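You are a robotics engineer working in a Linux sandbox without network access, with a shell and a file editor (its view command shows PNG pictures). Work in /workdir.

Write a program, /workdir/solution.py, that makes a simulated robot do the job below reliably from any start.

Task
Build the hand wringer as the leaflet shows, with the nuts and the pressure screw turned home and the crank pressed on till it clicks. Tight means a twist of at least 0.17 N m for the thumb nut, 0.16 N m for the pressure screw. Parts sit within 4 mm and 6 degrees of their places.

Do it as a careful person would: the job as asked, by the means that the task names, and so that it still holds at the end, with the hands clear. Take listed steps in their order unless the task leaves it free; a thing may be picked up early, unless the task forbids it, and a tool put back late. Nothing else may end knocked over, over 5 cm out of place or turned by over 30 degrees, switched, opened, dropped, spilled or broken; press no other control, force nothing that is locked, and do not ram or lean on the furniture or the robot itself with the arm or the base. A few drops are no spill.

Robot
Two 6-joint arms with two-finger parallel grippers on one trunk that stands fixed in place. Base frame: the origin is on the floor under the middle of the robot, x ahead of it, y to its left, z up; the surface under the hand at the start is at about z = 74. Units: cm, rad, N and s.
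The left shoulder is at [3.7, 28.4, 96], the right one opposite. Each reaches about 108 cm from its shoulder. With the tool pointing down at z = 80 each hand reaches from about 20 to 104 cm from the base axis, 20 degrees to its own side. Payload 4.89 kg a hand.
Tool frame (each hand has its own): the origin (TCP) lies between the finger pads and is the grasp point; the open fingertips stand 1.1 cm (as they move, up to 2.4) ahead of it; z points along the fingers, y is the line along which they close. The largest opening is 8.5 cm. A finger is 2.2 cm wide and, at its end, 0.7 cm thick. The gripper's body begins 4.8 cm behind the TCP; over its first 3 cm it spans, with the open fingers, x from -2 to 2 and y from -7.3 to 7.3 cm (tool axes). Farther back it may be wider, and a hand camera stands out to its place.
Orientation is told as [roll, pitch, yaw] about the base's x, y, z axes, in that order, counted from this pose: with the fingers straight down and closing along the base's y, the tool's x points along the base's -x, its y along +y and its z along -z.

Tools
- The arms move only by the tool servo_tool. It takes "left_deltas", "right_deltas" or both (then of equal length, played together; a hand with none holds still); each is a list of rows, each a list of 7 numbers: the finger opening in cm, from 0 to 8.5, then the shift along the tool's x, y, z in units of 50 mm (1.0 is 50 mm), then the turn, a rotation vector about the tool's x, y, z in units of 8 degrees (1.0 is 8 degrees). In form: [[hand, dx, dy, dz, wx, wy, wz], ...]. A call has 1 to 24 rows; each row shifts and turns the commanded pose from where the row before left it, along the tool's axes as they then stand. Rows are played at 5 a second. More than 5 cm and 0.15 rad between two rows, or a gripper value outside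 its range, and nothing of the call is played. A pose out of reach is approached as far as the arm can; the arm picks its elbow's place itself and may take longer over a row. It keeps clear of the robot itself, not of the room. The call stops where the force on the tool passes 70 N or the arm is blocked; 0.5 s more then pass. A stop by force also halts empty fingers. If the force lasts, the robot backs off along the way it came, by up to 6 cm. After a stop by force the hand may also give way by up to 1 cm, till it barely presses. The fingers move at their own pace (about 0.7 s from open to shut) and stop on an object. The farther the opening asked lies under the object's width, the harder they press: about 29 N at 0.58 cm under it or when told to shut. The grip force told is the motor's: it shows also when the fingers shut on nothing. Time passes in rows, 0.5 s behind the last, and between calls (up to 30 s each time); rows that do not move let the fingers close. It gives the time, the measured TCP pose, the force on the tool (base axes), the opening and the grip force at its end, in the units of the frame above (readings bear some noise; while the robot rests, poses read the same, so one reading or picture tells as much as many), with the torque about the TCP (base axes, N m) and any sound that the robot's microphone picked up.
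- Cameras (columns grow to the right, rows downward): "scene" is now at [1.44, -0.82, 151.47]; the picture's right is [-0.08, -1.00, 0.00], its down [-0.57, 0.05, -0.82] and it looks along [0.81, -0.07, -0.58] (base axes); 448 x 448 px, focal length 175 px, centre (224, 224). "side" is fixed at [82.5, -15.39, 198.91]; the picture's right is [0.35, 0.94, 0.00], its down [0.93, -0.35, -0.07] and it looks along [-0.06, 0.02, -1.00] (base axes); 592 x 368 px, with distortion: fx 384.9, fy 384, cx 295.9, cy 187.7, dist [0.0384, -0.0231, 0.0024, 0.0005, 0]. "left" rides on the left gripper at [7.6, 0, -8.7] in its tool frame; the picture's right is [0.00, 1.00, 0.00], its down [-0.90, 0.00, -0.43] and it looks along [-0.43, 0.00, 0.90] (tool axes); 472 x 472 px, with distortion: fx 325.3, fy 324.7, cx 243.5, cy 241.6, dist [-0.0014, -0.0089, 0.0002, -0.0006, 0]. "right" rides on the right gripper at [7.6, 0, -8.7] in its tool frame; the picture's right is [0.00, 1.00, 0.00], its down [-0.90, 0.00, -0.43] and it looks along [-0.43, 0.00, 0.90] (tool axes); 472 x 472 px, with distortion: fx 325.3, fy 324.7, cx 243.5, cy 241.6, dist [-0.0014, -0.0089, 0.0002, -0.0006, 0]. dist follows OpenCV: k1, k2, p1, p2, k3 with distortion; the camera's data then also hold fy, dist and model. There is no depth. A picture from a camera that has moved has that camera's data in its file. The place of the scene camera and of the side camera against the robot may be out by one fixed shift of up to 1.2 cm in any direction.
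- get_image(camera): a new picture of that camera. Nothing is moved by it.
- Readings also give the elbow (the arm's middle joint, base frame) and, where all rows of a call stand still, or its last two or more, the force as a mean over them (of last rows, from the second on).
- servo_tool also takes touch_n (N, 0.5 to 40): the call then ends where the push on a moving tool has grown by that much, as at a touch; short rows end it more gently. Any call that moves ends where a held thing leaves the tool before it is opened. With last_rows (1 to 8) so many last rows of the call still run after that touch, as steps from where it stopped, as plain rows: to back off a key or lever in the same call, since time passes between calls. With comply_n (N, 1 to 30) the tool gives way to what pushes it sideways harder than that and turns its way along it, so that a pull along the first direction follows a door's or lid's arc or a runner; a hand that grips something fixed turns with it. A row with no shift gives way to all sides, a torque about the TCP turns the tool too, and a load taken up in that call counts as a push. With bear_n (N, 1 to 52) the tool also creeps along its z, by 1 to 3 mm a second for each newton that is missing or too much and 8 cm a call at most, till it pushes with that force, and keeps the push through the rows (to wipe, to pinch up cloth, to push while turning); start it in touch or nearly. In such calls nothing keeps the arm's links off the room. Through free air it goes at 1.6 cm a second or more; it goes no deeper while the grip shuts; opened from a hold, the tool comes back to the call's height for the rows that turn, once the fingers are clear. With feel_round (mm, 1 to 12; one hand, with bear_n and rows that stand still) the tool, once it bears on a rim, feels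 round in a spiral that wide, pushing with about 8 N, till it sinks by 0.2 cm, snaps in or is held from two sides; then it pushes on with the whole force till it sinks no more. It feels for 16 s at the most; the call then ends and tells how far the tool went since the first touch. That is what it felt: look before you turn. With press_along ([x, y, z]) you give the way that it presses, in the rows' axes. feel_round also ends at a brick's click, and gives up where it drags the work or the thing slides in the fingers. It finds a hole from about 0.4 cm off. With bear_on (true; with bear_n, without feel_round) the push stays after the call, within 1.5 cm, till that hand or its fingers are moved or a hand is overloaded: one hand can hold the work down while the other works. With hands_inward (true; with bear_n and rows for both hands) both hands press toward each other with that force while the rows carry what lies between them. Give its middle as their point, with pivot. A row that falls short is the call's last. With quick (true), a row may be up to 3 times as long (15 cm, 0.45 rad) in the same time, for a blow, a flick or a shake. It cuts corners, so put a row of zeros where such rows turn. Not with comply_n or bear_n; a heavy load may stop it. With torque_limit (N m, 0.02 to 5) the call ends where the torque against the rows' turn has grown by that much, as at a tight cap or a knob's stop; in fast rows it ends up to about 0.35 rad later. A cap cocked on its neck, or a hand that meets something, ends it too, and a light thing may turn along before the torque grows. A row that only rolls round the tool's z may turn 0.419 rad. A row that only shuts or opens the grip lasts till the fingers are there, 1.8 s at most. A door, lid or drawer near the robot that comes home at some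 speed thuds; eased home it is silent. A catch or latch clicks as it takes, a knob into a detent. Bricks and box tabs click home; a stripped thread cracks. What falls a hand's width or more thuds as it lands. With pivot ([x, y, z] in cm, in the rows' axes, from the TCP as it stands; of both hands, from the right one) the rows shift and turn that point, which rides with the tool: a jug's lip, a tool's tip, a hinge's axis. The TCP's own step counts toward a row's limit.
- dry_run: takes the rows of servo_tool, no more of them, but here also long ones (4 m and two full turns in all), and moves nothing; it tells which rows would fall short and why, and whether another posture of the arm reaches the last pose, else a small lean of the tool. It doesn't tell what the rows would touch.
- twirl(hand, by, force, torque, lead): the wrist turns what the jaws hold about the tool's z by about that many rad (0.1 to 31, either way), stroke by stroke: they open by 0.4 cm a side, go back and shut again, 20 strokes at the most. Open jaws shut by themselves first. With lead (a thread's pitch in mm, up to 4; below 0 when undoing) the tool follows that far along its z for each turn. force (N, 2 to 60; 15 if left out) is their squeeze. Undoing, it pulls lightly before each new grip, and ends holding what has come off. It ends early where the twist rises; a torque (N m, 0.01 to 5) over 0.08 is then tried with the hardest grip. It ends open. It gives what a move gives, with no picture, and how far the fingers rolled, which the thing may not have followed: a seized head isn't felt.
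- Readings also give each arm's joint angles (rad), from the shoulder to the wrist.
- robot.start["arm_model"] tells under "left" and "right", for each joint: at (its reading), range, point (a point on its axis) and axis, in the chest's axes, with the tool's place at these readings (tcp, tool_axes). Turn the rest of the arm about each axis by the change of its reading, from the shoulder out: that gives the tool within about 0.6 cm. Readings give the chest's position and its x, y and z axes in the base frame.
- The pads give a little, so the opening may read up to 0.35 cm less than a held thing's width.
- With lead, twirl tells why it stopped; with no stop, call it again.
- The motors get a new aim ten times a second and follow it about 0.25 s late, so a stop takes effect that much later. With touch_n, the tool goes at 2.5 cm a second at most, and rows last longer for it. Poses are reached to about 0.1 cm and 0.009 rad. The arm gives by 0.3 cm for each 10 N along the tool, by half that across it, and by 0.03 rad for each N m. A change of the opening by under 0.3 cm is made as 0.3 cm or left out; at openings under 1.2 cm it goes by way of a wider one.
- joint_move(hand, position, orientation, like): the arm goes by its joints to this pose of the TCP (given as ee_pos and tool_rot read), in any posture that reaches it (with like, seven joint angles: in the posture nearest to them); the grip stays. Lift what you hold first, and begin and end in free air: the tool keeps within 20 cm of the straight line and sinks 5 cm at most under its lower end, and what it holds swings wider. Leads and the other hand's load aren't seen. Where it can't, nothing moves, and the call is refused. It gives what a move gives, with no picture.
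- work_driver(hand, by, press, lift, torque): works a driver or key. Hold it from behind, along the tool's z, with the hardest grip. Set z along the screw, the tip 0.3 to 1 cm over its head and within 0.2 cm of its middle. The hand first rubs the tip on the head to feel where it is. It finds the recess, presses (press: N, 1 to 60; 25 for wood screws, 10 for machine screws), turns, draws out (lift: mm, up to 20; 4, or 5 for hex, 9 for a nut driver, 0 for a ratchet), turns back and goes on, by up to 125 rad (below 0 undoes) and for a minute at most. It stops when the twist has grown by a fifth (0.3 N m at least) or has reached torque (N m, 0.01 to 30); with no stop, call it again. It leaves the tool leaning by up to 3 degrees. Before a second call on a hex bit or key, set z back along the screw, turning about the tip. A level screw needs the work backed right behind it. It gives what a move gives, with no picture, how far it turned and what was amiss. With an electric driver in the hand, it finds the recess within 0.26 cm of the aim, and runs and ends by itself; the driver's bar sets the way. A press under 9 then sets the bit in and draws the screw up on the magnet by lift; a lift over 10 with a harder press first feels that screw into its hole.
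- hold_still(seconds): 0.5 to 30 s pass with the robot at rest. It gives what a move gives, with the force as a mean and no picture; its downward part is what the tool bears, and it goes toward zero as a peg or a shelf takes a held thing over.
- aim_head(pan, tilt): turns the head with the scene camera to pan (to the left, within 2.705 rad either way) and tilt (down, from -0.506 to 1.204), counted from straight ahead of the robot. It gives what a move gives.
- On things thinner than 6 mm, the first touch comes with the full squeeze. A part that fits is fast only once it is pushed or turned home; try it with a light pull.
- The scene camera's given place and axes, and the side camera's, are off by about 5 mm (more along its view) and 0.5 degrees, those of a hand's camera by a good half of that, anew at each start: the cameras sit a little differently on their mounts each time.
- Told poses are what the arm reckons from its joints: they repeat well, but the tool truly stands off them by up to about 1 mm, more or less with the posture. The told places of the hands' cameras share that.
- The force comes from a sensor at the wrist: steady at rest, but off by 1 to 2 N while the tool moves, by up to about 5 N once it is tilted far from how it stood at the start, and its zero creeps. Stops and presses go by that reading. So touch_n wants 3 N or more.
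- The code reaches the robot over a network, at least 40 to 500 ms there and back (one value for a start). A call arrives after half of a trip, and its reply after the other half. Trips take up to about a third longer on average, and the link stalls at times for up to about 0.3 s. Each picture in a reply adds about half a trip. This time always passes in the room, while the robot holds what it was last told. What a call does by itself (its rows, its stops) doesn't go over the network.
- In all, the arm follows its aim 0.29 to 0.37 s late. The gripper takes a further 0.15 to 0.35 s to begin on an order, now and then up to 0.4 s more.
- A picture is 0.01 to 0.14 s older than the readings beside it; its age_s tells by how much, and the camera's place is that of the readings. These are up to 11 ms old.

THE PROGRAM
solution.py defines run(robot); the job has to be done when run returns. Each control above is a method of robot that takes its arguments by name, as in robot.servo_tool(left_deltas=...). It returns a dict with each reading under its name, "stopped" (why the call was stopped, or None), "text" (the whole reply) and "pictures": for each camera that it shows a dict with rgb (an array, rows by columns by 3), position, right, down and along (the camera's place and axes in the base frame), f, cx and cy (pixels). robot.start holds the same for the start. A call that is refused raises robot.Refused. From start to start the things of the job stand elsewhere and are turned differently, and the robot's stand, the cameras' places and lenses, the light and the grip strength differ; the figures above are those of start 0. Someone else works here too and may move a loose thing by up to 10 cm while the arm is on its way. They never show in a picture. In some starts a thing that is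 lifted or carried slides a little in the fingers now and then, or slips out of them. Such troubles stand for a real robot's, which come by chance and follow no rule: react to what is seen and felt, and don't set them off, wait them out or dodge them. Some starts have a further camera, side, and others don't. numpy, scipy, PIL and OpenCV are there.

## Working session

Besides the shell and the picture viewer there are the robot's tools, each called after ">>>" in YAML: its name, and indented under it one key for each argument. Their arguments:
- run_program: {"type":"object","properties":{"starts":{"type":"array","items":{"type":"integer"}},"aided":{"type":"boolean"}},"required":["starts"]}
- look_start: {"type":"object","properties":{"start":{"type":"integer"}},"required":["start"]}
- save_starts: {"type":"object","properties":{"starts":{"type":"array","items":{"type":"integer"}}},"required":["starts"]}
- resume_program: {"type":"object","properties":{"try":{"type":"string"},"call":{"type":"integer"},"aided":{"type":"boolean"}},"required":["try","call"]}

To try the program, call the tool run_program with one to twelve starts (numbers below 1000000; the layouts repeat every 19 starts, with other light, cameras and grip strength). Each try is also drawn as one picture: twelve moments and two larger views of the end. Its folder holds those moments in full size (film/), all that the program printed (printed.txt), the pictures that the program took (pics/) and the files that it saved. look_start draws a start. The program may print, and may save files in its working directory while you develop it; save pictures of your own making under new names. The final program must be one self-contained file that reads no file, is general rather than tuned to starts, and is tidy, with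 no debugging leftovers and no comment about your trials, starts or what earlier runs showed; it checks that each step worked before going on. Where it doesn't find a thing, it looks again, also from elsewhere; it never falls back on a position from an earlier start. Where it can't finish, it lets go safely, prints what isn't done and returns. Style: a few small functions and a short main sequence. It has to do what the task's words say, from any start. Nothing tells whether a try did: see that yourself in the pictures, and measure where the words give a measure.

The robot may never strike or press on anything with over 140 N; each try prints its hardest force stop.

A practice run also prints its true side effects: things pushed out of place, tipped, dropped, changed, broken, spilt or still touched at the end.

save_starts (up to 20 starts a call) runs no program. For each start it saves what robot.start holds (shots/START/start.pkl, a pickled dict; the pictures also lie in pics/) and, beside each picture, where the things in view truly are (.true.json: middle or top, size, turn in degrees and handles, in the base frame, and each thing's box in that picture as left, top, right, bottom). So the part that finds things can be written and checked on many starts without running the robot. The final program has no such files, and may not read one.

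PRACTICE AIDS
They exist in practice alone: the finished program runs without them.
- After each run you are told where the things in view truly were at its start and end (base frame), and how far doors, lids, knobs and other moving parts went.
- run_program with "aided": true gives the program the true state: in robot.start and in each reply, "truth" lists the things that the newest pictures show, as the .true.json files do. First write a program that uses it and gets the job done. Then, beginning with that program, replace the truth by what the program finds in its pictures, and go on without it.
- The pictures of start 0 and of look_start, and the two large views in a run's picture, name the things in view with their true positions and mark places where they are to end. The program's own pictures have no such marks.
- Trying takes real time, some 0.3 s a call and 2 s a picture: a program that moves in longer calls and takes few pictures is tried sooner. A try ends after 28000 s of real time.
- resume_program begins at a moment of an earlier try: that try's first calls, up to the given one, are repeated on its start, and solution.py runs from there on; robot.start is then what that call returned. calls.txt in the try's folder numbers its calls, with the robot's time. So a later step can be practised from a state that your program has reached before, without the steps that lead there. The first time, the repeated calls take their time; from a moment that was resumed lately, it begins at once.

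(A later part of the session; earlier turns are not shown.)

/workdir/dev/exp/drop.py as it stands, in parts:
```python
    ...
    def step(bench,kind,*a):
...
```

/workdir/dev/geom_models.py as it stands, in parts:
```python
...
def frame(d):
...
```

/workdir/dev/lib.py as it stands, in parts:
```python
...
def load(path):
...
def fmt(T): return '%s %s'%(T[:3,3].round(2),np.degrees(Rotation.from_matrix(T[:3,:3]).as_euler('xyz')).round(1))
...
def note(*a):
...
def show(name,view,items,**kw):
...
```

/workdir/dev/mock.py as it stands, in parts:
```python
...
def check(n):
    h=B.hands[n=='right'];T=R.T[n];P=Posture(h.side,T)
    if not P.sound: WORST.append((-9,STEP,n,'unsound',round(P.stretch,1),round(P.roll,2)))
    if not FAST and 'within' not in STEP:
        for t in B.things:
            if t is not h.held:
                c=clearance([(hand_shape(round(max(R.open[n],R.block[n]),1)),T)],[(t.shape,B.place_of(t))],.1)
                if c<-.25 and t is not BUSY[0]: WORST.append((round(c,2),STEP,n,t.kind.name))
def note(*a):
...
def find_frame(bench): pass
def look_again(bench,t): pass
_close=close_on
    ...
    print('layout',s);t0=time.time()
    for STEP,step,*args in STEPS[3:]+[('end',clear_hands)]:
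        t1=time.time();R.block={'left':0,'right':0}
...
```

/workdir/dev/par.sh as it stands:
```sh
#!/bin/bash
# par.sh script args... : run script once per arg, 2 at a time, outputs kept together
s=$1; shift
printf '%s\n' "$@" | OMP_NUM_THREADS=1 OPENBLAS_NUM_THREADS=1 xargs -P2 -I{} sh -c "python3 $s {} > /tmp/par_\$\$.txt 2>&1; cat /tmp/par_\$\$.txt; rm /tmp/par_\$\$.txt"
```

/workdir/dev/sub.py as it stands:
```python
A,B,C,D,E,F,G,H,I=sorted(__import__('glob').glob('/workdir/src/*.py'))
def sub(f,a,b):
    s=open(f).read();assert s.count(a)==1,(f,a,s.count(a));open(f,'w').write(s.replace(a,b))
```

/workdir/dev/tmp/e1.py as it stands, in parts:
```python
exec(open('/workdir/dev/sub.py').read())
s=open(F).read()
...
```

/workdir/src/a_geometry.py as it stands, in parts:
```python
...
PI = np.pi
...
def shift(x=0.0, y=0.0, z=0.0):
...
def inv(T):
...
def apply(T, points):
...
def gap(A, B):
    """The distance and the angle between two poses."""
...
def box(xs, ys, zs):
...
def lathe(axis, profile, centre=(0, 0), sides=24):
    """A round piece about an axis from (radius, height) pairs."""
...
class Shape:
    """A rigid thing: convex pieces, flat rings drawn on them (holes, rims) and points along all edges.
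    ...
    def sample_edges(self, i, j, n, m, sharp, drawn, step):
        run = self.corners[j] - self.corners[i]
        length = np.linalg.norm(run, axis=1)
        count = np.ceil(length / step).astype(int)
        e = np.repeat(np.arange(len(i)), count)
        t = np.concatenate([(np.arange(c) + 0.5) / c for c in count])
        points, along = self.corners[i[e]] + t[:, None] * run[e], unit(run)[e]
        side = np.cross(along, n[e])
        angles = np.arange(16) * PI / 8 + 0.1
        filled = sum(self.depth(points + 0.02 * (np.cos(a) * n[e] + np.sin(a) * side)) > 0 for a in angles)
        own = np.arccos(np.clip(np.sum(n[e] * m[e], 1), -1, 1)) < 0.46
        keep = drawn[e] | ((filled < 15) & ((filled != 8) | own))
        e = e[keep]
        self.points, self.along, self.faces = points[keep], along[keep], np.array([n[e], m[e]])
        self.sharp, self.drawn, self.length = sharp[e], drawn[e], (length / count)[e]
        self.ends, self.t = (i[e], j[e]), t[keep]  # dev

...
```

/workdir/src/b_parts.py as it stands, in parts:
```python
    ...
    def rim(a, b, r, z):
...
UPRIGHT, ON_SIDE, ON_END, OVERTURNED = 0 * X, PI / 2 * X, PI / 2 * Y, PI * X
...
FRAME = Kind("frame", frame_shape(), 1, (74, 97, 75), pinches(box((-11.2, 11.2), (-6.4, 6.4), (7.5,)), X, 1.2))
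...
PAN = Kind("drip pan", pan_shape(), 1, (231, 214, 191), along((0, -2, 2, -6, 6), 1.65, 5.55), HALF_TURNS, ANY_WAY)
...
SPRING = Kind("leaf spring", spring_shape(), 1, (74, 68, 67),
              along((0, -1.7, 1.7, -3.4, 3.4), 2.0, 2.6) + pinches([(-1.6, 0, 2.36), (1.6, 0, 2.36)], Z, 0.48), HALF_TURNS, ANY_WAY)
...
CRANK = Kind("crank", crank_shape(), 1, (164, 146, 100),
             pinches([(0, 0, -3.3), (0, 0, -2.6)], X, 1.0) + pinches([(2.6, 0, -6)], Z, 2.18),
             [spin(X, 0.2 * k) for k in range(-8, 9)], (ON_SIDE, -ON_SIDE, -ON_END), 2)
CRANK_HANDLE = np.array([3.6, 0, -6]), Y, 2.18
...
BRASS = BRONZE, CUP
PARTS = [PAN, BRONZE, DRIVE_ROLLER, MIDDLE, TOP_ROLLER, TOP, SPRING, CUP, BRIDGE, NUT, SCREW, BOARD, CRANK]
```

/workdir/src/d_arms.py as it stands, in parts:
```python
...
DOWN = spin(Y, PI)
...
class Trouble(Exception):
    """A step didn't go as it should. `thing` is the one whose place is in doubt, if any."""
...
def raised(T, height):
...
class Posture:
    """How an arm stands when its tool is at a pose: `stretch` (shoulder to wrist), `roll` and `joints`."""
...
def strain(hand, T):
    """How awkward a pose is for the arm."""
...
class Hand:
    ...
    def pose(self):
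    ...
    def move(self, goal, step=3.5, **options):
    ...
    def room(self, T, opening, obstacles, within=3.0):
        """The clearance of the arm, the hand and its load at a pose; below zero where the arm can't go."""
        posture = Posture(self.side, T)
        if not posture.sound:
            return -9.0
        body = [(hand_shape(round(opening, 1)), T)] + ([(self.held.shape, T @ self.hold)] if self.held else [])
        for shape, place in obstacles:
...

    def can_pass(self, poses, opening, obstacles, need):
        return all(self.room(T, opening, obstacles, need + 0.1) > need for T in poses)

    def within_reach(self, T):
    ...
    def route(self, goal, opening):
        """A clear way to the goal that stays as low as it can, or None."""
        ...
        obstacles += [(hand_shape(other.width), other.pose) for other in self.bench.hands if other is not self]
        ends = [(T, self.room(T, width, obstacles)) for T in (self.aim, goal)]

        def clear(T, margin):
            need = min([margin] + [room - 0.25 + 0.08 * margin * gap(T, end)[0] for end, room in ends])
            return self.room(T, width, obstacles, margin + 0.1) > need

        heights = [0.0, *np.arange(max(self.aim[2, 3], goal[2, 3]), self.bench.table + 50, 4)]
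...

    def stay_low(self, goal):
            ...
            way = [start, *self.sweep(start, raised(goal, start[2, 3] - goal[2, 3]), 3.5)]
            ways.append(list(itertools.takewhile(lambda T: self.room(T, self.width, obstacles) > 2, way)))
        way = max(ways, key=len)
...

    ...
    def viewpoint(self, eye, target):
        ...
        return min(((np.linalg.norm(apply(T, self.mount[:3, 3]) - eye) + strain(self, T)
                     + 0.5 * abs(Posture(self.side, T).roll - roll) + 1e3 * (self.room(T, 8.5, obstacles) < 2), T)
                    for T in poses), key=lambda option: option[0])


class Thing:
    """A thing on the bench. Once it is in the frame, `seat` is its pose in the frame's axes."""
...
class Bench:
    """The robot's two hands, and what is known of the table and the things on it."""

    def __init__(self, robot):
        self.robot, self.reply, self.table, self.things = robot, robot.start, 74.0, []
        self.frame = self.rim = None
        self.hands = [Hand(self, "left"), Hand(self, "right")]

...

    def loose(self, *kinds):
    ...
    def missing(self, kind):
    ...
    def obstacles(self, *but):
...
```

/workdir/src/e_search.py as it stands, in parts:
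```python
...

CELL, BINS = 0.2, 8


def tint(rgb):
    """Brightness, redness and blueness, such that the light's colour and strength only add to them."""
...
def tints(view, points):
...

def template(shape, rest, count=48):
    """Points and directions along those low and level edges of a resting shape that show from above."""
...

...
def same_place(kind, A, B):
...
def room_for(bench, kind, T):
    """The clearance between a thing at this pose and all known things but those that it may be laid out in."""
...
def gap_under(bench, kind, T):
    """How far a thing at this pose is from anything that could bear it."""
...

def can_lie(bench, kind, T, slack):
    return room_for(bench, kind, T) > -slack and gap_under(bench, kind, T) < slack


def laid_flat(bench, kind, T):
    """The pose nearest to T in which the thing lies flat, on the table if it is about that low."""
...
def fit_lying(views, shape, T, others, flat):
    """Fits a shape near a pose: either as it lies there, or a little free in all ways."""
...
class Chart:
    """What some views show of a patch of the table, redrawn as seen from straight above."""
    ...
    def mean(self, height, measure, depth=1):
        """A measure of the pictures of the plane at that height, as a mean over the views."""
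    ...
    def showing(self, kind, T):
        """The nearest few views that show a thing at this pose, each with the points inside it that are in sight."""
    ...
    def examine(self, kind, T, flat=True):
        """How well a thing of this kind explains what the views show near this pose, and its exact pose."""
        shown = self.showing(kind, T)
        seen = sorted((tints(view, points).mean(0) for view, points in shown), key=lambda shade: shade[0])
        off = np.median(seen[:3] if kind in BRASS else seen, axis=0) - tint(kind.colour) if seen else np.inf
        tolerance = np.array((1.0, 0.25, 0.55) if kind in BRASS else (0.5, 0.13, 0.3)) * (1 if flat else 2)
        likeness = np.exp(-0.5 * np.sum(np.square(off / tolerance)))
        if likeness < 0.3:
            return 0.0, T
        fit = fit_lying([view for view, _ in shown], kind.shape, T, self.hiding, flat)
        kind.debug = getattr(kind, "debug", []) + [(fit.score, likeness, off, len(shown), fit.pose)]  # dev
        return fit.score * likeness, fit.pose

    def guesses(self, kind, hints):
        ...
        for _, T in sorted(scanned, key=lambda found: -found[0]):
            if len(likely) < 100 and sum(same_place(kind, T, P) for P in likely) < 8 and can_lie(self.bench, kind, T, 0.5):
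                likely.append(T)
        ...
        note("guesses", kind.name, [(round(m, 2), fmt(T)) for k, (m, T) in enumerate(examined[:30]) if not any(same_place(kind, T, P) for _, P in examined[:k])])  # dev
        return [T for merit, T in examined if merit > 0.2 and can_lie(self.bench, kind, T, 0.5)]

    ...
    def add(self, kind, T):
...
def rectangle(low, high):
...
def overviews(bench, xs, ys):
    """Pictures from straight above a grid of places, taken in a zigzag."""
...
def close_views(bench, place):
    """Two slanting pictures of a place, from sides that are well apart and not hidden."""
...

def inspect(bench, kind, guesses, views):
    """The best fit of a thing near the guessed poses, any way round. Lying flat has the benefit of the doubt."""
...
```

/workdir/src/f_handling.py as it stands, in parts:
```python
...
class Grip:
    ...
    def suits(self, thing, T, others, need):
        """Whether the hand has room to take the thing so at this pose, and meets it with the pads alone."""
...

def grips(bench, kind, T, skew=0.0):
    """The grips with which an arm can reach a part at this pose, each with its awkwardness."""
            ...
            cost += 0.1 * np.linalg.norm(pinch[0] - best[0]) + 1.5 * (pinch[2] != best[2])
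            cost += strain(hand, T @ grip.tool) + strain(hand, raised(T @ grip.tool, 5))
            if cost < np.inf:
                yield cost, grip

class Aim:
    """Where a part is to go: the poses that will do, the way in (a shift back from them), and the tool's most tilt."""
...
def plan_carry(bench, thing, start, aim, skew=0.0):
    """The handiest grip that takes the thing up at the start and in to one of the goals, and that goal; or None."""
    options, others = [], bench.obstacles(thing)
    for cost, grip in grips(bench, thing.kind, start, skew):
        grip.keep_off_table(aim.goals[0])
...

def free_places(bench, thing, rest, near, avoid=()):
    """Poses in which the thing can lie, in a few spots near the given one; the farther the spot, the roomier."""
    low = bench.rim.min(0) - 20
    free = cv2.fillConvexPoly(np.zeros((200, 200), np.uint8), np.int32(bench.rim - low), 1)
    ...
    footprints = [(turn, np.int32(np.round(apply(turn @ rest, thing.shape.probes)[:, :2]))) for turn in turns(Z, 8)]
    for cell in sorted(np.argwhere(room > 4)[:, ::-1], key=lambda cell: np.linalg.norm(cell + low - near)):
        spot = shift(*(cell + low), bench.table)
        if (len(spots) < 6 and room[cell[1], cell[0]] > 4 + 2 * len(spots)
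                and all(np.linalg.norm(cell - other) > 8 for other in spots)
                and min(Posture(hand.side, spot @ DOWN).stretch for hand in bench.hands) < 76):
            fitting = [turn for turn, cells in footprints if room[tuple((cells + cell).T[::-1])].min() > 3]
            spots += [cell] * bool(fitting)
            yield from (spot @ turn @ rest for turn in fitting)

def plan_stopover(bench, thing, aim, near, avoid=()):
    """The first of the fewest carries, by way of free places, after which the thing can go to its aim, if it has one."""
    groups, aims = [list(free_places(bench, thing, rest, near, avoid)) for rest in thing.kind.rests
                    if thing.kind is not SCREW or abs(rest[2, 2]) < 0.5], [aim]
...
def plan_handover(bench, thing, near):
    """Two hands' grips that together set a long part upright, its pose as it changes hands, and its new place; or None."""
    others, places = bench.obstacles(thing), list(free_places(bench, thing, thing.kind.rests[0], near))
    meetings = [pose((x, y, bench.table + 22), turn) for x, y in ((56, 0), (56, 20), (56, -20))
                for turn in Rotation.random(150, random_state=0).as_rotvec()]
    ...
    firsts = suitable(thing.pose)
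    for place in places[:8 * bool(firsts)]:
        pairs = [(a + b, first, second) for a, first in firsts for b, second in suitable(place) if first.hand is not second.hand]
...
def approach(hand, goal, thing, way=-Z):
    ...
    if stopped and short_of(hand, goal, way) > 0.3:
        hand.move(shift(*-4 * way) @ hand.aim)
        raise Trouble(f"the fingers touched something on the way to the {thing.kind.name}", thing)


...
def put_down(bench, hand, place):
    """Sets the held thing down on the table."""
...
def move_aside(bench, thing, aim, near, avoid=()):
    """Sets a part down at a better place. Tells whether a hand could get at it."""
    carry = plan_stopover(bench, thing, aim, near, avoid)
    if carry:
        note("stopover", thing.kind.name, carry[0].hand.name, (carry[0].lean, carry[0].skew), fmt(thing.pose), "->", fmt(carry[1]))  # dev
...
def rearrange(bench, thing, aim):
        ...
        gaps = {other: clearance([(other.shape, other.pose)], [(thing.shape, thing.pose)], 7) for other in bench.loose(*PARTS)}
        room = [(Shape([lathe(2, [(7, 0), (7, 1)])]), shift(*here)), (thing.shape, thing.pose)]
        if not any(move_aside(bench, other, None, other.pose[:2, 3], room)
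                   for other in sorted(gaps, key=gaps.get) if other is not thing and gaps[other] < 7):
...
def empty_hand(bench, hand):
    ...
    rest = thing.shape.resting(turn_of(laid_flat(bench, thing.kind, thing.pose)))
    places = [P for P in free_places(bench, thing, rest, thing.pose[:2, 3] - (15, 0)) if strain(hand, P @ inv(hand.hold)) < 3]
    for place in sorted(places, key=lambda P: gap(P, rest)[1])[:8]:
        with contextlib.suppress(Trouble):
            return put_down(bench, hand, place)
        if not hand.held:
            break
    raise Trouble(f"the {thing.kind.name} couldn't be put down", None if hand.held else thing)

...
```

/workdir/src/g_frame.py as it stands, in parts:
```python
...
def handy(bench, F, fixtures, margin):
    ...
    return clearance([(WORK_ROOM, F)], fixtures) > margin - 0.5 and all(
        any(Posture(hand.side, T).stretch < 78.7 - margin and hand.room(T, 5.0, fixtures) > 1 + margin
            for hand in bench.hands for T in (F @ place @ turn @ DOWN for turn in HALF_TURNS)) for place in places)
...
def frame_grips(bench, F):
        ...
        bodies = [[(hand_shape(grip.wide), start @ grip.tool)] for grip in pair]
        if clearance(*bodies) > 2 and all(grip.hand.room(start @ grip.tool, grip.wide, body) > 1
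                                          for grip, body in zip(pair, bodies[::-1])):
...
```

```bash
cd /workdir; cat > /tmp/ed.py <<'EOF'
exec(open('/workdir/dev/sub.py').read())
sub(A,"keep = drawn[e] | ((filled < 15) & ((filled != 8) | own))","keep = drawn[e] | ((filled < 15) & (own | ~np.isin(filled, (8, 9))))")
sub(B,"(ON_SIDE, -ON_SIDE, -ON_END), 2)","(ON_SIDE, -ON_SIDE, 0.2 * Y - ON_END), 2)")
sub(E,'''def can_lie(bench, kind, T, slack):
    return room_for(bench, kind, T) > -slack and gap_under(bench, kind, T) < slack
''','''def can_lie(bench, kind, T):
    return room_for(bench, kind, T) > -min(0.5, 0.25 * kind.shape.radius) and gap_under(bench, kind, T) < 0.5
''')
sub(E,'''def template(shape, rest, count=48):''','''def likeness(kind, shown, leeway):
    """How well the colours at some points of some views match a kind of thing (0 to 1)."""
    seen = sorted((tints(view, points).mean(0) for view, points in shown), key=lambda shade: shade[0])
    off = np.median(seen[:3] if kind in BRASS else seen, axis=0) - tint(kind.colour) if seen else np.inf
    tolerance = leeway * np.array((1.0, 0.25, 0.55) if kind in BRASS else (0.5, 0.13, 0.3))
    return np.exp(-0.5 * np.sum(np.square(off / tolerance)))


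def template(shape, rest, count=48):''')
sub(E,'''        seen = sorted((tints(view, points).mean(0) for view, points in shown), key=lambda shade: shade[0])
        off = np.median(seen[:3] if kind in BRASS else seen, axis=0) - tint(kind.colour) if seen else np.inf
        tolerance = np.array((1.0, 0.25, 0.55) if kind in BRASS else (0.5, 0.13, 0.3)) * (1 if flat else 2)
        likeness = np.exp(-0.5 * np.sum(np.square(off / tolerance)))
        if likeness < 0.3:
            return 0.0, T
        fit = fit_lying([view for view, _ in shown], kind.shape, T, self.hiding, flat)
        kind.debug = getattr(kind, "debug", []) + [(fit.score, likeness, off, len(shown), fit.pose)]  # dev
        return fit.score * likeness, fit.pose
''','''        match = likeness(kind, shown, 1 if flat else 2)
        if match < 0.3:
            return 0.0, T
        fit = fit_lying([view for view, _ in shown], kind.shape, T, self.hiding, flat)
        return fit.score * match, fit.pose
''')
sub(E,"< 8 and can_lie(self.bench, kind, T, 0.5):","< 8 and can_lie(self.bench, kind, T):")
sub(E,"if merit > 0.2 and can_lie(self.bench, kind, T, 0.5)]","if merit > 0.2 and can_lie(self.bench, kind, T)]")
s=open(E).read()
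a,b=s.index("def inspect(bench"),s.index("def look_again(")
s=s[:a]+'''def open_side_up(views, T):
    """Whether the drip pan at this pose shows its hollow, in which the bands along the walls are in shade."""
    def light(ys):
        points = apply(T, box(np.linspace(-6, 6, 25), ys, (PAN.shape.high[2] * (T[2, 2] > 0),)))
        return np.median(np.concatenate([tints(view, points)[view.clear(points), 0] for view in views]))
    note("hollow", round(float(light((0,)) - light((-2.2, 2.2))), 2))  # dev
    return light((0,)) - light((-2.2, 2.2)) > 0.08


def inspect(bench, kind, guesses):
    """Looks at the guessed poses from close by. Gives how well the thing fits there, any way round, and its pose."""
    centre, others = kind.shape.centre, bench.obstacles()
    views = close_views(bench, apply(guesses[0], centre))
    flips = [pose(centre, PI * axis) @ shift(*-centre) for axis in (0 * X, X, Y, Z)]
    free = [fit_lying(views, kind.shape, T @ flip, others, False) for T in guesses for flip in flips]
    flat = [fit_lying(views, kind.shape, laid_flat(bench, kind, fit.pose), others, True) for fit in free]
    fit = max(free + flat, key=lambda fit: fit.evidence * (fit.score - (0.15 if fit in flat else 0.21)))
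    T, inner = fit.pose, apply(fit.pose, kind.shape.inner)
    shown = [(view, inner[view.clear(inner, others)]) for view in views if view.clear(inner, others).any()]
    note("close look", fit in flat, round(fit.score, 2), round(fit.evidence), fmt(fit.pose), 'like', round(float(likeness(kind, shown, 1)), 2), can_lie(bench, kind, T), [(round(f.score, 2), round(f.evidence), f.pose[2, :3].round(1).tolist()) for fs in (free, flat) for k, f in enumerate(fs) if all(g.pose[2, :3] @ f.pose[2, :3] < .8 or g.score <= f.score for g in fs) and f.score > .25][:8])  # dev
    [show("hunt", view, [(kind.shape, fit.pose)], others=others) for view in views]  # dev
    if fit.evidence < 15 or likeness(kind, shown, 1) < 0.4 or not can_lie(bench, kind, T):
        return 0.0, T
    if kind is PAN and abs(T[2, 2]) > 0.5 and open_side_up(views, T) != (T[2, 2] > 0):
        T = T @ flips[1]
    return fit.score, T


def hunt(bench, chart, kind, hints):
    """Looks in a chart for a thing that may have fallen, and checks the likeliest places. Gives the doubtful finds."""
    guesses, doubtful = chart.guesses(kind, hints), []
    for _ in range(3):
        if guesses and bench.missing(kind):
            here = [T for T in guesses if same_place(kind, T, guesses[0])]
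            guesses = [T for T in guesses if not same_place(kind, T, guesses[0])]
            score, T = inspect(bench, kind, here[:8])
            if score > SURE:
                chart.add(kind, T)
            elif score > LIKELY:
                doubtful.append((score, T))
    return doubtful


def check_known(bench, chart, middle):
    """Makes sure that the parts round the middle of a chart still lie where they did, or else looks for them."""
    unclear = [thing for thing in bench.loose(*PARTS) if np.abs(thing.pose[:2, 3] - middle).max() < 17
               and len(chart.showing(thing.kind, thing.pose)) > 1 and chart.examine(thing.kind, thing.pose, False)[0] < 0.25]
    note("search", middle.round(), "unclear:", [thing.kind.name for thing in unclear])  # dev
    for thing in unclear:
        others = bench.obstacles(thing)
        fit = fit_lying(close_views(bench, thing.pose[:3, 3]), thing.shape, thing.pose, others, True)
        note("still there?", thing.kind.name, round(fit.score, 2), fit.step.round(2))  # dev
        if fit.score < LIKELY:
            bench.things.remove(thing)
            hunt(bench, chart, thing.kind, [thing.pose])


def search(bench, kind, near, hints=()):
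    """Looks for a missing part patch by patch, starting at a place. A doubtful find counts if there is no better one."""
    low, high, doubtful = bench.rim.min(0) + 18, bench.rim.max(0) - 18, []
    grid = itertools.product(np.linspace(low[0], high[0], 2), np.linspace(low[1], high[1], 4))
    for middle in [near, *sorted(map(np.array, grid), key=lambda place: np.linalg.norm(place - near))]:
        x, y = middle = np.clip(middle, low - 8, high + 8)
        views = overviews(bench, np.clip((x - 11, x + 11), 40, 96), (y + 11, y - 11))
        chart = Chart(bench, views, [cv2.intersectConvexConvex(rectangle(middle - 25, middle + 25), bench.rim)[1][:, 0]])
        check_known(bench, chart, middle)
        doubtful += hunt(bench, chart, kind, list(hints))
        if not bench.missing(kind):
            return
    if not doubtful:
        raise Trouble(f"a {kind.name} is nowhere to be seen")
    bench.things.append(Thing(kind, max(doubtful, key=lambda found: found[0])[1]))


'''+s[b:]
s=s.replace("CELL, BINS = 0.2, 8\n","CELL, BINS = 0.2, 8\nSURE, LIKELY = 0.36, 0.27\n")
open(E,'w').write(s)
sub(D,"        self.frame = self.rim = None\n","        self.frame, self.rim, self.bumps = None, None, []\n")
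sub(D,'''"""The robot's two hands, and what is known of the table and the things on it."""''','''"""The robot's two hands, and what is known of the table and the things on it.

    `bumps` are poses of a tool that couldn't be reached, because the fingers touched something on the way.
    """''')
sub(F,'''            cost += strain(hand, T @ grip.tool) + strain(hand, raised(T @ grip.tool, 5))
''','''            cost += strain(hand, T @ grip.tool) + strain(hand, raised(T @ grip.tool, 5))
            cost += 3 * sum(alike(T @ grip.tool, bump) for bump in bench.bumps)
''')
sub(F,'''def grips(bench, kind, T, skew=0.0):''','''def alike(A, B):
    """Whether the fingers stand about the same at two poses of a tool."""
    return np.linalg.norm((A - B)[:2, 3]) < 1.2 and abs(A[:3, 1] @ B[:3, 1]) > 0.97 and A[:3, 2] @ B[:3, 2] > 0.95


def grips(bench, kind, T, skew=0.0):''')
sub(F,'''        hand.move(shift(*-4 * way) @ hand.aim)
        raise Trouble(f"the fingers touched''','''        hand.move(shift(*-4 * way) @ hand.aim)
        hand.bench.bumps.append(goal)
        raise Trouble(f"the fingers touched''')
sub(F,'''        room = [(Shape([lathe(2, [(7, 0), (7, 1)])]), shift(*here)), (thing.shape, thing.pose)]
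''','''        room = [(Shape([box(*zip(thing.shape.low - 5, thing.shape.high + 5))], step=5), thing.pose)]
''')
sub(F,'''    options, others = [], bench.obstacles(thing)
    for cost, grip in grips''','''    options, others = [], bench.obstacles(thing)
    for cost, grip in grips''')
EOF
python3 /tmp/ed.py; cat > /tmp/t.py <<'EOF'
exec(open('/workdir/dev/lib.py').read())
r=CRANK.rests[2];c=apply(r,CRANK.shape.corners);print(c[np.argsort(c[:,2])[:60:6]].round(2), fmt(r))
for k in PARTS+[FRAME]: print(k.name,len(k.shape.points))
EOF
python3 /tmp/t.py; grep -n "Aim(" src/*.py
```

```text
[[-2.65 -0.    0.  ]
 [-2.78  0.53  0.03]
 [-2.95 -0.2   0.06]
 [-3.02  0.39  0.08]
 [-3.16 -0.91  0.1 ]
 [-3.41 -1.01  0.15]
 [ 2.44 -0.6   0.19]
 [ 2.22 -0.86  0.24]
 [ 2.01  0.77  0.28]
 [-4.21 -0.54  0.32]] [-3.34  0.    1.87] [  0.  -78.5   0. ]
drip pan 696
bronze bearing 520
drive roller 3048
middle bearing 820
top roller 2808
top bearing 556
leaf spring 764
thrust cup 408
bridge 910
thumb nut 528
pressure screw 1164
feed board 540
crank 1840
frame 4812
src/f_handling.py:120:        aims = [Aim(places, 4 * Z) for places in handy if places]
src/h_steps.py:24:    hand, goal = fetch(bench, kind, Aim(goals, entry * Z, **limits))
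src/h_steps.py:236:        hand, goal = fetch(bench, CRANK, Aim([F @ seat @ turn for turn in CRANK.alike], 3 * F[:3, 0], offset=1))
```

```bash
cd /workdir; time timeout 570 dev/par.sh dev/mock.py 0 1 3 5 6 7 8 9 11 2>&1 | cut -c1-200
```

```text
layout 0
   FAIL leaf spring no hand can get at the leaf spring
   sim 434 calls 147 pics 42 cpu 9
layout 1
   crank -80.2
   sim 1660 calls 345 pics 88 cpu 17
layout 3
   frame [ 82.98 -18.44  74.02 [ 72.98 -18.44  74.02 ['thumb nut', 'thumb nut']
   stop thumb nut (0, 0);   stop thumb nut (0, 0);   crank -80.2
   sim 1744 calls 380 pics 96 cpu 24
layout 6
   frame [ 77.88 -23.98  74.1  [ 75.88 -25.98  74.1  []
   stop thumb nut (0, 0);   slow thumb nut 21
   crank -80.2
   sim 1778 calls 385 pics 93 cpu 41
layout 5
   stop pressure screw (1.0, 0);   slow pressure screw 54
   crank -80.2
   sim 1659 calls 350 pics 91 cpu 72
layout 7
   frame [74.53  2.17 73.92 [66.53  2.17 73.92 ['thumb nut']
   stop thumb nut (0, 0);   stop thumb nut (-0.2, 0);   slow thumb nut 20
   stop pressure screw (0, 0);   slow pressure screw 43
   crank -80.2
   sim 1780 calls 395 pics 99 cpu 85
layout 8
   stop thumb nut (0, 0);   slow thumb nut 21
   stop pressure screw (0, 0);   slow pressure screw 47
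   crank -80.2
   sim 1789 calls 387 pics 94 cpu 86
layout 9
   frame [68.97  1.54 74.   [66.97  1.54 74.   ['thumb nut']
   stop thumb nut (0, 0);   crank -80.2
   sim 1697 calls 362 pics 93 cpu 20
layout 11
   stop bronze bearing (-0.2, 0);   stop pressure screw (1.0, 0);   slow pressure screw 50
   crank -80.2
   sim 1761 calls 378 pics 94 cpu 73
real	4m11.551s
user	7m7.373s
sys	0m0.873s
```

```bash
cd /workdir; cat > /tmp/t.py <<'EOF'
exec(open('/workdir/dev/tmp/ff.py').read().split("if __name__")[0])
R=types.SimpleNamespace(start=pickle.load(open('/workdir/shots/0/start.pkl','rb')))
B=Bench(R);K={k.name:k for k in globals().values() if isinstance(k,Kind)}
th,B.rim=pickle.load(open('/workdir/dev/tmp/fail_0.pk','rb'))
for n,T,s in th: B.things.append(Thing(K[n],T));B.things[-1].seat=s
B.frame=B.loose(FRAME)[0]
sp=B.loose(SPRING)[0];print(fmt(sp.pose),fmt(B.frame.pose))
seat=shift(z=14.45);aim=Aim([B.frame.pose@seat@t for t in SPRING.alike],7.5*Z,offset=4)
others=B.obstacles(sp)
for cost,g in sorted(grips(B,SPRING,sp.pose),key=lambda o:o[0])[:14]:
    print(round(cost,2),g.hand.name,g.pinch[0],g.lean,g.suits(sp,sp.pose,others,.05),[round(g.hand.room(raised(sp.pose@g.tool,h),g.wide,others+[(sp.shape,sp.pose)]),2) for h in (0,2,5)],
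      [[round(g.hand.room(shift(*s*aim.entry)@goal@g.tool,g.width+.6,others),2) for s in (0,.5,1)] for goal in aim.goals])
EOF
python3 /tmp/t.py
```

```text
[83.88 40.71 73.97] [ 0.  -0.1 -9.1] [ 87.98 -12.01  74.09] [  0.1   0.1 -90.8]
0.03 left [0. 0. 2.] 0 True [np.float64(0.7), np.float64(0.73), 3.0] [[-9.0, -9.0, -9.0], [-9.0, -9.0, -9.0]]
0.2 left [1.7 0.  2. ] 0 True [np.float64(0.7), np.float64(0.7), 3.0] [[-9.0, -9.0, -9.0], [-9.0, -9.0, -9.0]]
0.2 left [-1.7  0.   2. ] 0 True [np.float64(0.7), np.float64(0.7), 3.0] [[-9.0, -9.0, -9.0], [-9.0, -9.0, -9.0]]
0.23 left [0. 0. 2.] 0.2 True [np.float64(0.7), np.float64(0.7), 3.0] [[-9.0, -9.0, -9.0], [-9.0, -9.0, -9.0]]
0.23 left [0. 0. 2.] -0.2 True [np.float64(0.7), np.float64(0.7), 3.0] [[-9.0, -9.0, -9.0], [-9.0, -9.0, -9.0]]
0.37 left [3.4 0.  2. ] 0 True [np.float64(0.7), np.float64(0.74), 3.0] [[-9.0, -9.0, -9.0], [-9.0, -9.0, -9.0]]
0.37 left [-3.4  0.   2. ] 0 True [np.float64(0.7), np.float64(0.73), 3.0] [[-9.0, -9.0, -9.0], [-9.0, -9.0, -9.0]]
0.4 left [-1.7  0.   2. ] 0.2 True [np.float64(0.7), np.float64(0.7), np.float64(2.86)] [[-9.0, -9.0, -9.0], [-9.0, -9.0, -9.0]]
0.4 left [1.7 0.  2. ] -0.2 True [np.float64(0.7), np.float64(0.7), np.float64(2.87)] [[-9.0, -9.0, -9.0], [-9.0, -9.0, -9.0]]
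0.4 left [-1.7  0.   2. ] -0.2 True [np.float64(0.7), np.float64(0.73), 3.0] [[-9.0, -9.0, -9.0], [-9.0, -9.0, -9.0]]
0.43 left [0. 0. 2.] -0.4 True [np.float64(0.7), np.float64(0.7), np.float64(2.87)] [[-9.0, -9.0, -9.0], [-9.0, -9.0, -9.0]]
0.55 left [1.7 0.  2. ] 0.2 True [np.float64(0.7), np.float64(0.73), 3.0] [[-9.0, -9.0, -9.0], [-9.0, -9.0, -9.0]]
0.57 left [-3.4  0.   2. ] 0.2 True [np.float64(0.7), np.float64(0.7), np.float64(2.77)] [[-9.0, -9.0, -9.0], [-9.0, -9.0, -9.0]]
0.57 left [3.4 0.  2. ] -0.2 True [np.float64(0.7), np.float64(0.7), np.float64(2.74)] [[-9.0, -9.0, -9.0], [-9.0, -9.0, -9.0]]
```

View /workdir/dev/tmp/fail_0.png

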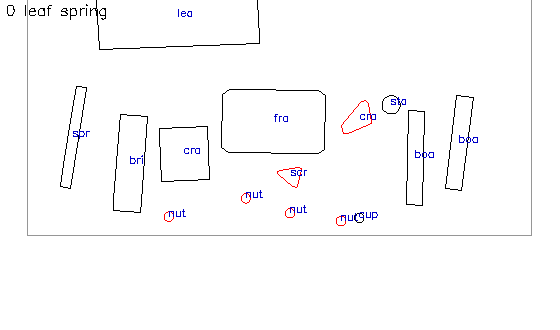

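```bash
cd /workdir; grep -n "spring" runs/026_start0/log.txt | grep -v "^.*sight\|held" | cut -c1-200 | head; cat >> /tmp/t.py <<'EOF'
print('----')
here=apply(sp.pose,sp.shape.centre)[:2];near=55,0.7*aim.goals[0][1,3]+0.3*here[1]
for P in free_places(B,sp,SPRING.rests[0],near):
    c=plan_carry(B,sp,P,aim);d=plan_carry(B,sp,sp.pose,Aim([P],4*Z))
    print(fmt(P),c and (c[0].hand.name,c[0].lean),d and (d[0].hand.name,d[0].lean))
print(B.rim)
EOF
python3 /tmp/t.py | sed -n '/----/,$p'
```

```text
77:found leaf spring 0.63 [83.86 40.72 73.97] [ 0.  -0.  -9.1]
521:===== 12 leaf spring cpu 41
522:stopover leaf spring left (-0.4, 0) [83.86 40.72 73.97] [ 0.  -0.  -9.1] -> [ 73.  -31.8  74. ] [  0.   0. 135.]
542:carry leaf spring right 0.6 [0. 0. 2.] [ 87.89 -12.96  92.2 ] [-179.9  -34.5   89. ]
560:brought leaf spring 0 0.03
566:TRUTH [('wringer frame', [87.9, -12.1, 84.9], -91.0, 0), ('leaf spring', [87.9, -11.9, 90.0], -91.0, 2)]
----
[74.  35.2 74. ] [0. 0. 0.] None ('left', 0)
[74.  35.2 74. ] [  0.   0. 180.] None ('left', 0)
[82.  36.2 74. ] [0. 0. 0.] None ('left', 0)
[82.  36.2 74. ] [  0.   0. 180.] None ('left', 0)
[75.  43.2 74. ] [0. 0. 0.] None ('left', 0)
[75.  43.2 74. ] [  0.   0. 180.] None ('left', 0)
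[89.  40.2 74. ] [0. 0. 0.] None ('left', 0)
[89.  40.2 74. ] [  0.   0. 180.] None ('left', 0)
[[ 58.       -79.8     ]
 [130.       -79.8     ]
 [130.        52.800003]
 [ 58.        52.800003]]
```

```bash
cd /workdir; cat > /tmp/ed.py <<'EOF'
exec(open('/workdir/dev/sub.py').read())
sub(F,'''def free_places(bench, thing, rest, near, avoid=()):
    """Poses in which the thing can lie, in a few spots near the given one; the farther the spot, the roomier."""
''','''def free_places(bench, thing, rest, near, avoid=(), tight=False):
    """Poses in which the thing can lie, in some spots near the given one: a few ever roomier ones, or many tight ones."""
''')
sub(F,'''    for cell in sorted(np.argwhere(room > 4)[:, ::-1], key=lambda cell: np.linalg.norm(cell + low - near)):
        spot = shift(*(cell + low), bench.table)
        if (len(spots) < 6 and room[cell[1], cell[0]] > 4 + 2 * len(spots)
                and all(np.linalg.norm(cell - other) > 8 for other in spots)
                and min(Posture(hand.side, spot @ DOWN).stretch for hand in bench.hands) < 76):
            fitting = [turn for turn, cells in footprints if room[tuple((cells + cell).T[::-1])].min() > 3]
''','''    margin, needs = (1.5, [3] * 14) if tight else (3, range(4, 16, 2))
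    for cell in sorted(np.argwhere(room > needs[0])[:, ::-1], key=lambda cell: np.linalg.norm(cell + low - near)):
        spot = shift(*(cell + low), bench.table)
        if (len(spots) < len(needs) and room[cell[1], cell[0]] > needs[len(spots)]
                and all(np.linalg.norm(cell - other) > 8 for other in spots)
                and min(Posture(hand.side, spot @ DOWN).stretch for hand in bench.hands) < 76):
            fitting = [turn for turn, cells in footprints if room[tuple((cells + cell).T[::-1])].min() > margin]
''')
sub(F,'''def plan_stopover(bench, thing, aim, near, avoid=()):''','''def plan_stopover(bench, thing, aim, near, avoid, tight):''')
sub(F,'''list(free_places(bench, thing, rest, near, avoid)) for rest''','''list(free_places(bench, thing, rest, near, avoid, tight)) for rest''')
sub(F,'''    carry = plan_stopover(bench, thing, aim, near, avoid)
''','''    carry = plan_stopover(bench, thing, aim, near, avoid, False) or plan_stopover(bench, thing, aim, near, avoid, True)
''')
sub(F,'''    others, places = bench.obstacles(thing), list(free_places(bench, thing, thing.kind.rests[0], near))
''','''    others, upright = bench.obstacles(thing), thing.kind.rests[0]
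    places = [P for tight in (False, True) for P in list(free_places(bench, thing, upright, near, tight=tight))[:8]]
''')
sub(F,"for place in places[:8 * bool(firsts)]:","for place in places if firsts else ():")
sub(F,'''    places = [P for P in free_places(bench, thing, rest, thing.pose[:2, 3] - (15, 0)) if strain(hand, P @ inv(hand.hold)) < 3]
    for place in sorted(places, key=lambda P: gap(P, rest)[1])[:8]:
        with contextlib.suppress(Trouble):
            return put_down(bench, hand, place)
        if not hand.held:
            break
''','''    for tight in False, True:
        places = free_places(bench, thing, rest, thing.pose[:2, 3] - (15, 0), tight=tight)
        for place in sorted((P for P in places if strain(hand, P @ inv(hand.hold)) < 3), key=lambda P: gap(P, rest)[1])[:6]:
            with contextlib.suppress(Trouble):
                if hand.held:
                    return put_down(bench, hand, place)
''')
EOF
python3 /tmp/ed.py; (time dev/par.sh dev/mock.py 0 2 4 10 12 13 14 15 16 17 18) > /tmp/mock.txt 2>&1; cut -c1-200 /tmp/mock.txt
```

```text
layout 0
   stop leaf spring (0, 0);   frame [ 87.98 -12.01  74.09 [ 71.98 -12.01  74.09 ['thumb nut', 'thumb nut', 'pressure screw']
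   stop thumb nut (0, 0);   stop thumb nut (0, 0);   stop pressure screw (-0.4, 0);   crank -80.2
   sim 1859 calls 420 pics 102 cpu 43
layout 2
   stop pressure screw (0, 0);   slow pressure screw 55
   crank -80.2
   sim 1664 calls 349 pics 91 cpu 75
layout 4
   stop leaf spring (0, 0);   frame [ 82.75 -18.12  73.95 [ 74.75 -18.12  73.95 ['thumb nut']
   stop thumb nut (0, 0);   stop thumb nut (0, 0);   slow thumb nut 19
   stop pressure screw (-0.2, 0);   slow pressure screw 47
   crank -80.2
   sim 1800 calls 403 pics 102 cpu 92
layout 10
   frame [88.63 -5.77 73.93 [ 72.63 -13.77  73.93 ['thumb nut', 'thumb nut', 'thumb nut', 'thumb nut']
   stop thumb nut (0, 0);   stop thumb nut (0, 0);   stop thumb nut (0, 0);   stop thumb nut (0, 0);   stop pressure screw (-0.4, 0);   slow pressure screw 41
   crank -80.2
   hit (-9, 'leaf spring', 'left', 'unsound', np.float64(80.3), np.float64(1.34))
   hit (np.float64(-0.28), 'leaf spring', 'left', 'frame')
   sim 1844 calls 412 pics 105 cpu 71
layout 13
   frame [ 78.03 -17.63  73.96 [ 74.03 -19.63  73.96 ['thumb nut']
   stop thumb nut (0, 0);   crank -80.2
   sim 1709 calls 366 pics 93 cpu 24
layout 12
   stop leaf spring (0, 0);   frame [ 83.5  -17.97  73.93 [ 75.5  -23.97  73.93 ['thumb nut', 'crank']
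   stop thumb nut (0, 0);   stop crank (-0.2, 0);   stop pressure screw (-0.2, 0);   slow pressure screw 49
   crank -80.2
   sim 1814 calls 403 pics 102 cpu 73
layout 15
   frame [ 84.46 -14.7   74.03 [ 72.46 -12.7   74.03 ['thumb nut', 'thumb nut', 'thumb nut', 'thumb nut']
   stop thumb nut (0, 0);   stop thumb nut (0, 0);   stop thumb nut (0, 0);   stop thumb nut (0, 0);   stop feed board (-0.6, 0.4);   crank -80.2
   hit (-9, 'leaf spring', 'left', 'unsound', np.float64(80.4), np.float64(-1.94))
   hit (np.float64(-0.46), 'leaf spring', 'left', 'frame')
   sim 1828 calls 414 pics 105 cpu 37
layout 14
   stop bronze bearing (-0.4, 0);   frame [87.08 -6.88 73.98 [ 71.08 -12.88  73.98 ['thumb nut', 'thumb nut', 'crank', 'thumb nut']
   stop thumb nut (0, 0);   stop thumb nut (0, 0);   stop crank (-0.2, 0);   stop thumb nut (0, 0);   stop thumb nut (-0.2, 0);   slow thumb nut 19
   stop pressure screw (-0.8, -0.2);   slow pressure screw 39
   crank -80.2
   sim 1943 calls 443 pics 111 cpu 90
layout 16
   frame [ 80.07 -13.7   74.01 [ 72.07 -13.7   74.01 ['thumb nut', 'thumb nut']
   stop thumb nut (0, 0);   stop thumb nut (0, 0);   crank -80.2
   sim 1759 calls 385 pics 96 cpu 24
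layout 18
   frame [68.43  1.47 74.03 [66.43  1.47 74.03 ['thumb nut']
   stop thumb nut (0, 0);   crank -80.2
   sim 1749 calls 377 pics 93 cpu 25
layout 17
   frame [81.38 -4.1  73.99 [ 71.38 -10.1   73.99 ['thumb nut', 'crank']
   stop thumb nut (0, 0);   stop crank (-0.2, 0);   stop pressure screw (0.8, 0);   slow pressure screw 43
   crank -80.2
   sim 1818 calls 397 pics 99 cpu 64

real	5m28.797s
user	10m5.122s
sys	0m1.303s
```

```bash
cd /workdir; sed -e "s/if c<-.25 and t is not BUSY\[0\]: WORST.append((round(c,2),STEP,n,t.kind.name))/if c<-.1 and t is not BUSY[0] and STEP=='leaf spring': print('HIT',round(c,2),t.kind.name,fmt(inv(B.frame.pose)@T),R.open[n],[f.name for f in traceback.extract_stack()][2:-3])/" -e "s/STEPS\[3:\]+\[('end',clear_hands)\]/STEPS[3:13]/" dev/mock.py > /tmp/mock2.py; python3 /tmp/mock2.py -v 15 10 | grep -A12 "spring" | cut -c1-250
```

```text
   carry leaf spring left 0.8 [1.7 0.  2. ] [ 84.4  -15.25  92.14] [-179.9  -45.7  -93. ]
HIT -0.46 frame [-13.23  -3.57  20.87] [-175.3  -30.8  -28.9] 1.6 ['bring', 'bring', 'line_up', 'travel', 'play']
   hit (-9, 'leaf spring', 'left', 'unsound', np.float64(80.4), np.float64(-1.94))
   sim 479 calls 161 pics 46 cpu 7
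layout 10
   carry drip pan right 0 [2.   0.   1.65] [88.62 -7.77 78.34] [-180.     0.    89.9]
   carry bronze bearing right -0.2 [0.  0.  1.2] [ 88.29 -16.95  95.47] [-179.9   11.5  179.9]
   poke right [11.2  -1.24 10.43] [180.   57.3 -90. ] 6
   carry bronze bearing left -0.4 [0.  0.  1.2] [88.04  5.45 95.52] [-179.9   22.9  179.9]
   poke left [-11.2   -1.24  10.43] [180.   57.3 -90. ] 7
   carry drive roller left 0 [ 0.3  0.  -0.3] [87.95 -6.06 83.72] [1.456e+02 1.000e-01 8.990e+01]
   carry middle bearing right -0.2 [0.  0.  2.8] [ 88.29 -16.95  97.07] [-179.9   11.5  179.9]
   poke right [11.2  -1.24 14.28] [180.   57.3 -90. ] 6
   carry middle bearing left -0.4 [0.  0.  2.8] [88.04  5.45 97.12] [-179.9   22.9  179.9]
   poke left [-11.2   -1.24  14.28] [180.   57.3 -90. ] 7
--
   carry leaf spring left -0.6 [-3.4  0.   2. ] [88.64 -1.45 92.18] [-180.    34.5   89.9]
HIT -0.28 frame [-12.08  -1.87  21.47] [-178.7   30.4 -163.8] 1.6 ['bring', 'bring', 'line_up', 'travel', 'play']
   hit (-9, 'leaf spring', 'left', 'unsound', np.float64(80.3), np.float64(1.34))
   sim 485 calls 159 pics 46 cpu 7
```

```bash
cd /workdir; cat > /tmp/ed.py <<'EOF'
exec(open('/workdir/dev/sub.py').read())
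sub(D,'''        """The clearance of the arm, the hand and its load at a pose; below zero where the arm can't go."""
        posture = Posture(self.side, T)
        if not posture.sound:
            return -9.0
''','''        """The clearance of the arm, the hand and its load at a pose."""
        posture = Posture(self.side, T)
''')
sub(D,'''        return all(self.room(T, opening, obstacles, need + 0.1) > need for T in poses)
''','''        """Whether the arm reaches all these poses, with more clearance than it needs."""
        return all(Posture(self.side, T).sound and self.room(T, opening, obstacles, need + 0.1) > need for T in poses)
''')
sub(D,'''        ends = [(T, self.room(T, width, obstacles)) for T in (self.aim, goal)]

        def clear(T, margin):
            need = min([margin] + [room - 0.25 + 0.08 * margin * gap(T, end)[0] for end, room in ends])
            return self.room(T, width, obstacles, margin + 0.1) > need
''','''        ends = [(self.aim, self.room(self.aim, width, obstacles)), (goal, max(0, self.room(goal, width, obstacles)))]
        strained = [end for end, _ in ends if not Posture(self.side, end).sound]

        def clear(T, margin):
            need = min([margin] + [room - 0.25 + 0.08 * margin * gap(T, end)[0] for end, room in ends])
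            reached = Posture(self.side, T).sound or any(gap(T, end)[0] < 12 for end in strained)
            return reached and self.room(T, width, obstacles, margin + 0.1) > need
''')
sub(D,"lambda T: self.room(T, self.width, obstacles) > 2, way)","lambda T: self.can_pass([T], self.width, obstacles, 2), way)")
sub(D,"1e3 * (self.room(T, 8.5, obstacles) < 2), T)","1e3 * (not self.can_pass([T], 8.5, obstacles, 2)), T)")
sub(G,"stretch < 78.7 - margin and hand.room(T, 5.0, fixtures) > 1 + margin","stretch < 78.7 - margin and hand.can_pass([T], 5.0, fixtures, 1 + margin)")
sub(G,"all(grip.hand.room(start @ grip.tool, grip.wide, body) > 1","all(grip.hand.can_pass([start @ grip.tool], grip.wide, body, 1)")
EOF
python3 /tmp/ed.py; grep -n "\.room(" src/*.py | cut -c1-150; dev/par.sh dev/mock.py 15 10 1 13 | cut -c1-200
```

```text
src/d_arms.py:153:        return all(Posture(self.side, T).sound and self.room(T, opening, obstacles, need + 0.1) > need for T in poses)
src/d_arms.py:177:        ends = [(self.aim, self.room(self.aim, width, obstacles)), (goal, max(0, self.room(goal, width, obstacles)))]
src/d_arms.py:183:            return reached and self.room(T, width, obstacles, margin + 0.1) > need
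layout 15
   frame [ 84.46 -14.7   74.03 [ 72.46 -12.7   74.03 ['thumb nut', 'thumb nut', 'thumb nut', 'thumb nut']
   stop thumb nut (0, 0);   stop thumb nut (0, 0);   stop thumb nut (0, 0);   stop thumb nut (0, 0);   stop feed board (-0.6, 0.4);   crank -80.2
   hit (-9, 'leaf spring', 'left', 'unsound', np.float64(80.4), np.float64(-1.94))
   sim 1831 calls 415 pics 105 cpu 37
layout 1
   crank -80.2
   sim 1660 calls 345 pics 88 cpu 20
layout 10
   frame [88.63 -5.77 73.93 [ 72.63 -13.77  73.93 ['thumb nut', 'thumb nut', 'thumb nut', 'thumb nut']
   stop thumb nut (0, 0);   stop thumb nut (0, 0);   stop thumb nut (0, 0);   stop thumb nut (0, 0);   stop pressure screw (-0.4, 0);   slow pressure screw 41
   crank -80.2
   hit (-9, 'leaf spring', 'left', 'unsound', np.float64(80.3), np.float64(1.34))
   sim 1847 calls 412 pics 105 cpu 72
layout 13
   frame [ 78.03 -17.63  73.96 [ 74.03 -19.63  73.96 ['thumb nut']
   stop thumb nut (0, 0);   crank -80.2
   sim 1709 calls 366 pics 93 cpu 22
```

```bash
cd /workdir; python3 dev/build.py dev
```

```text
(no output)
```

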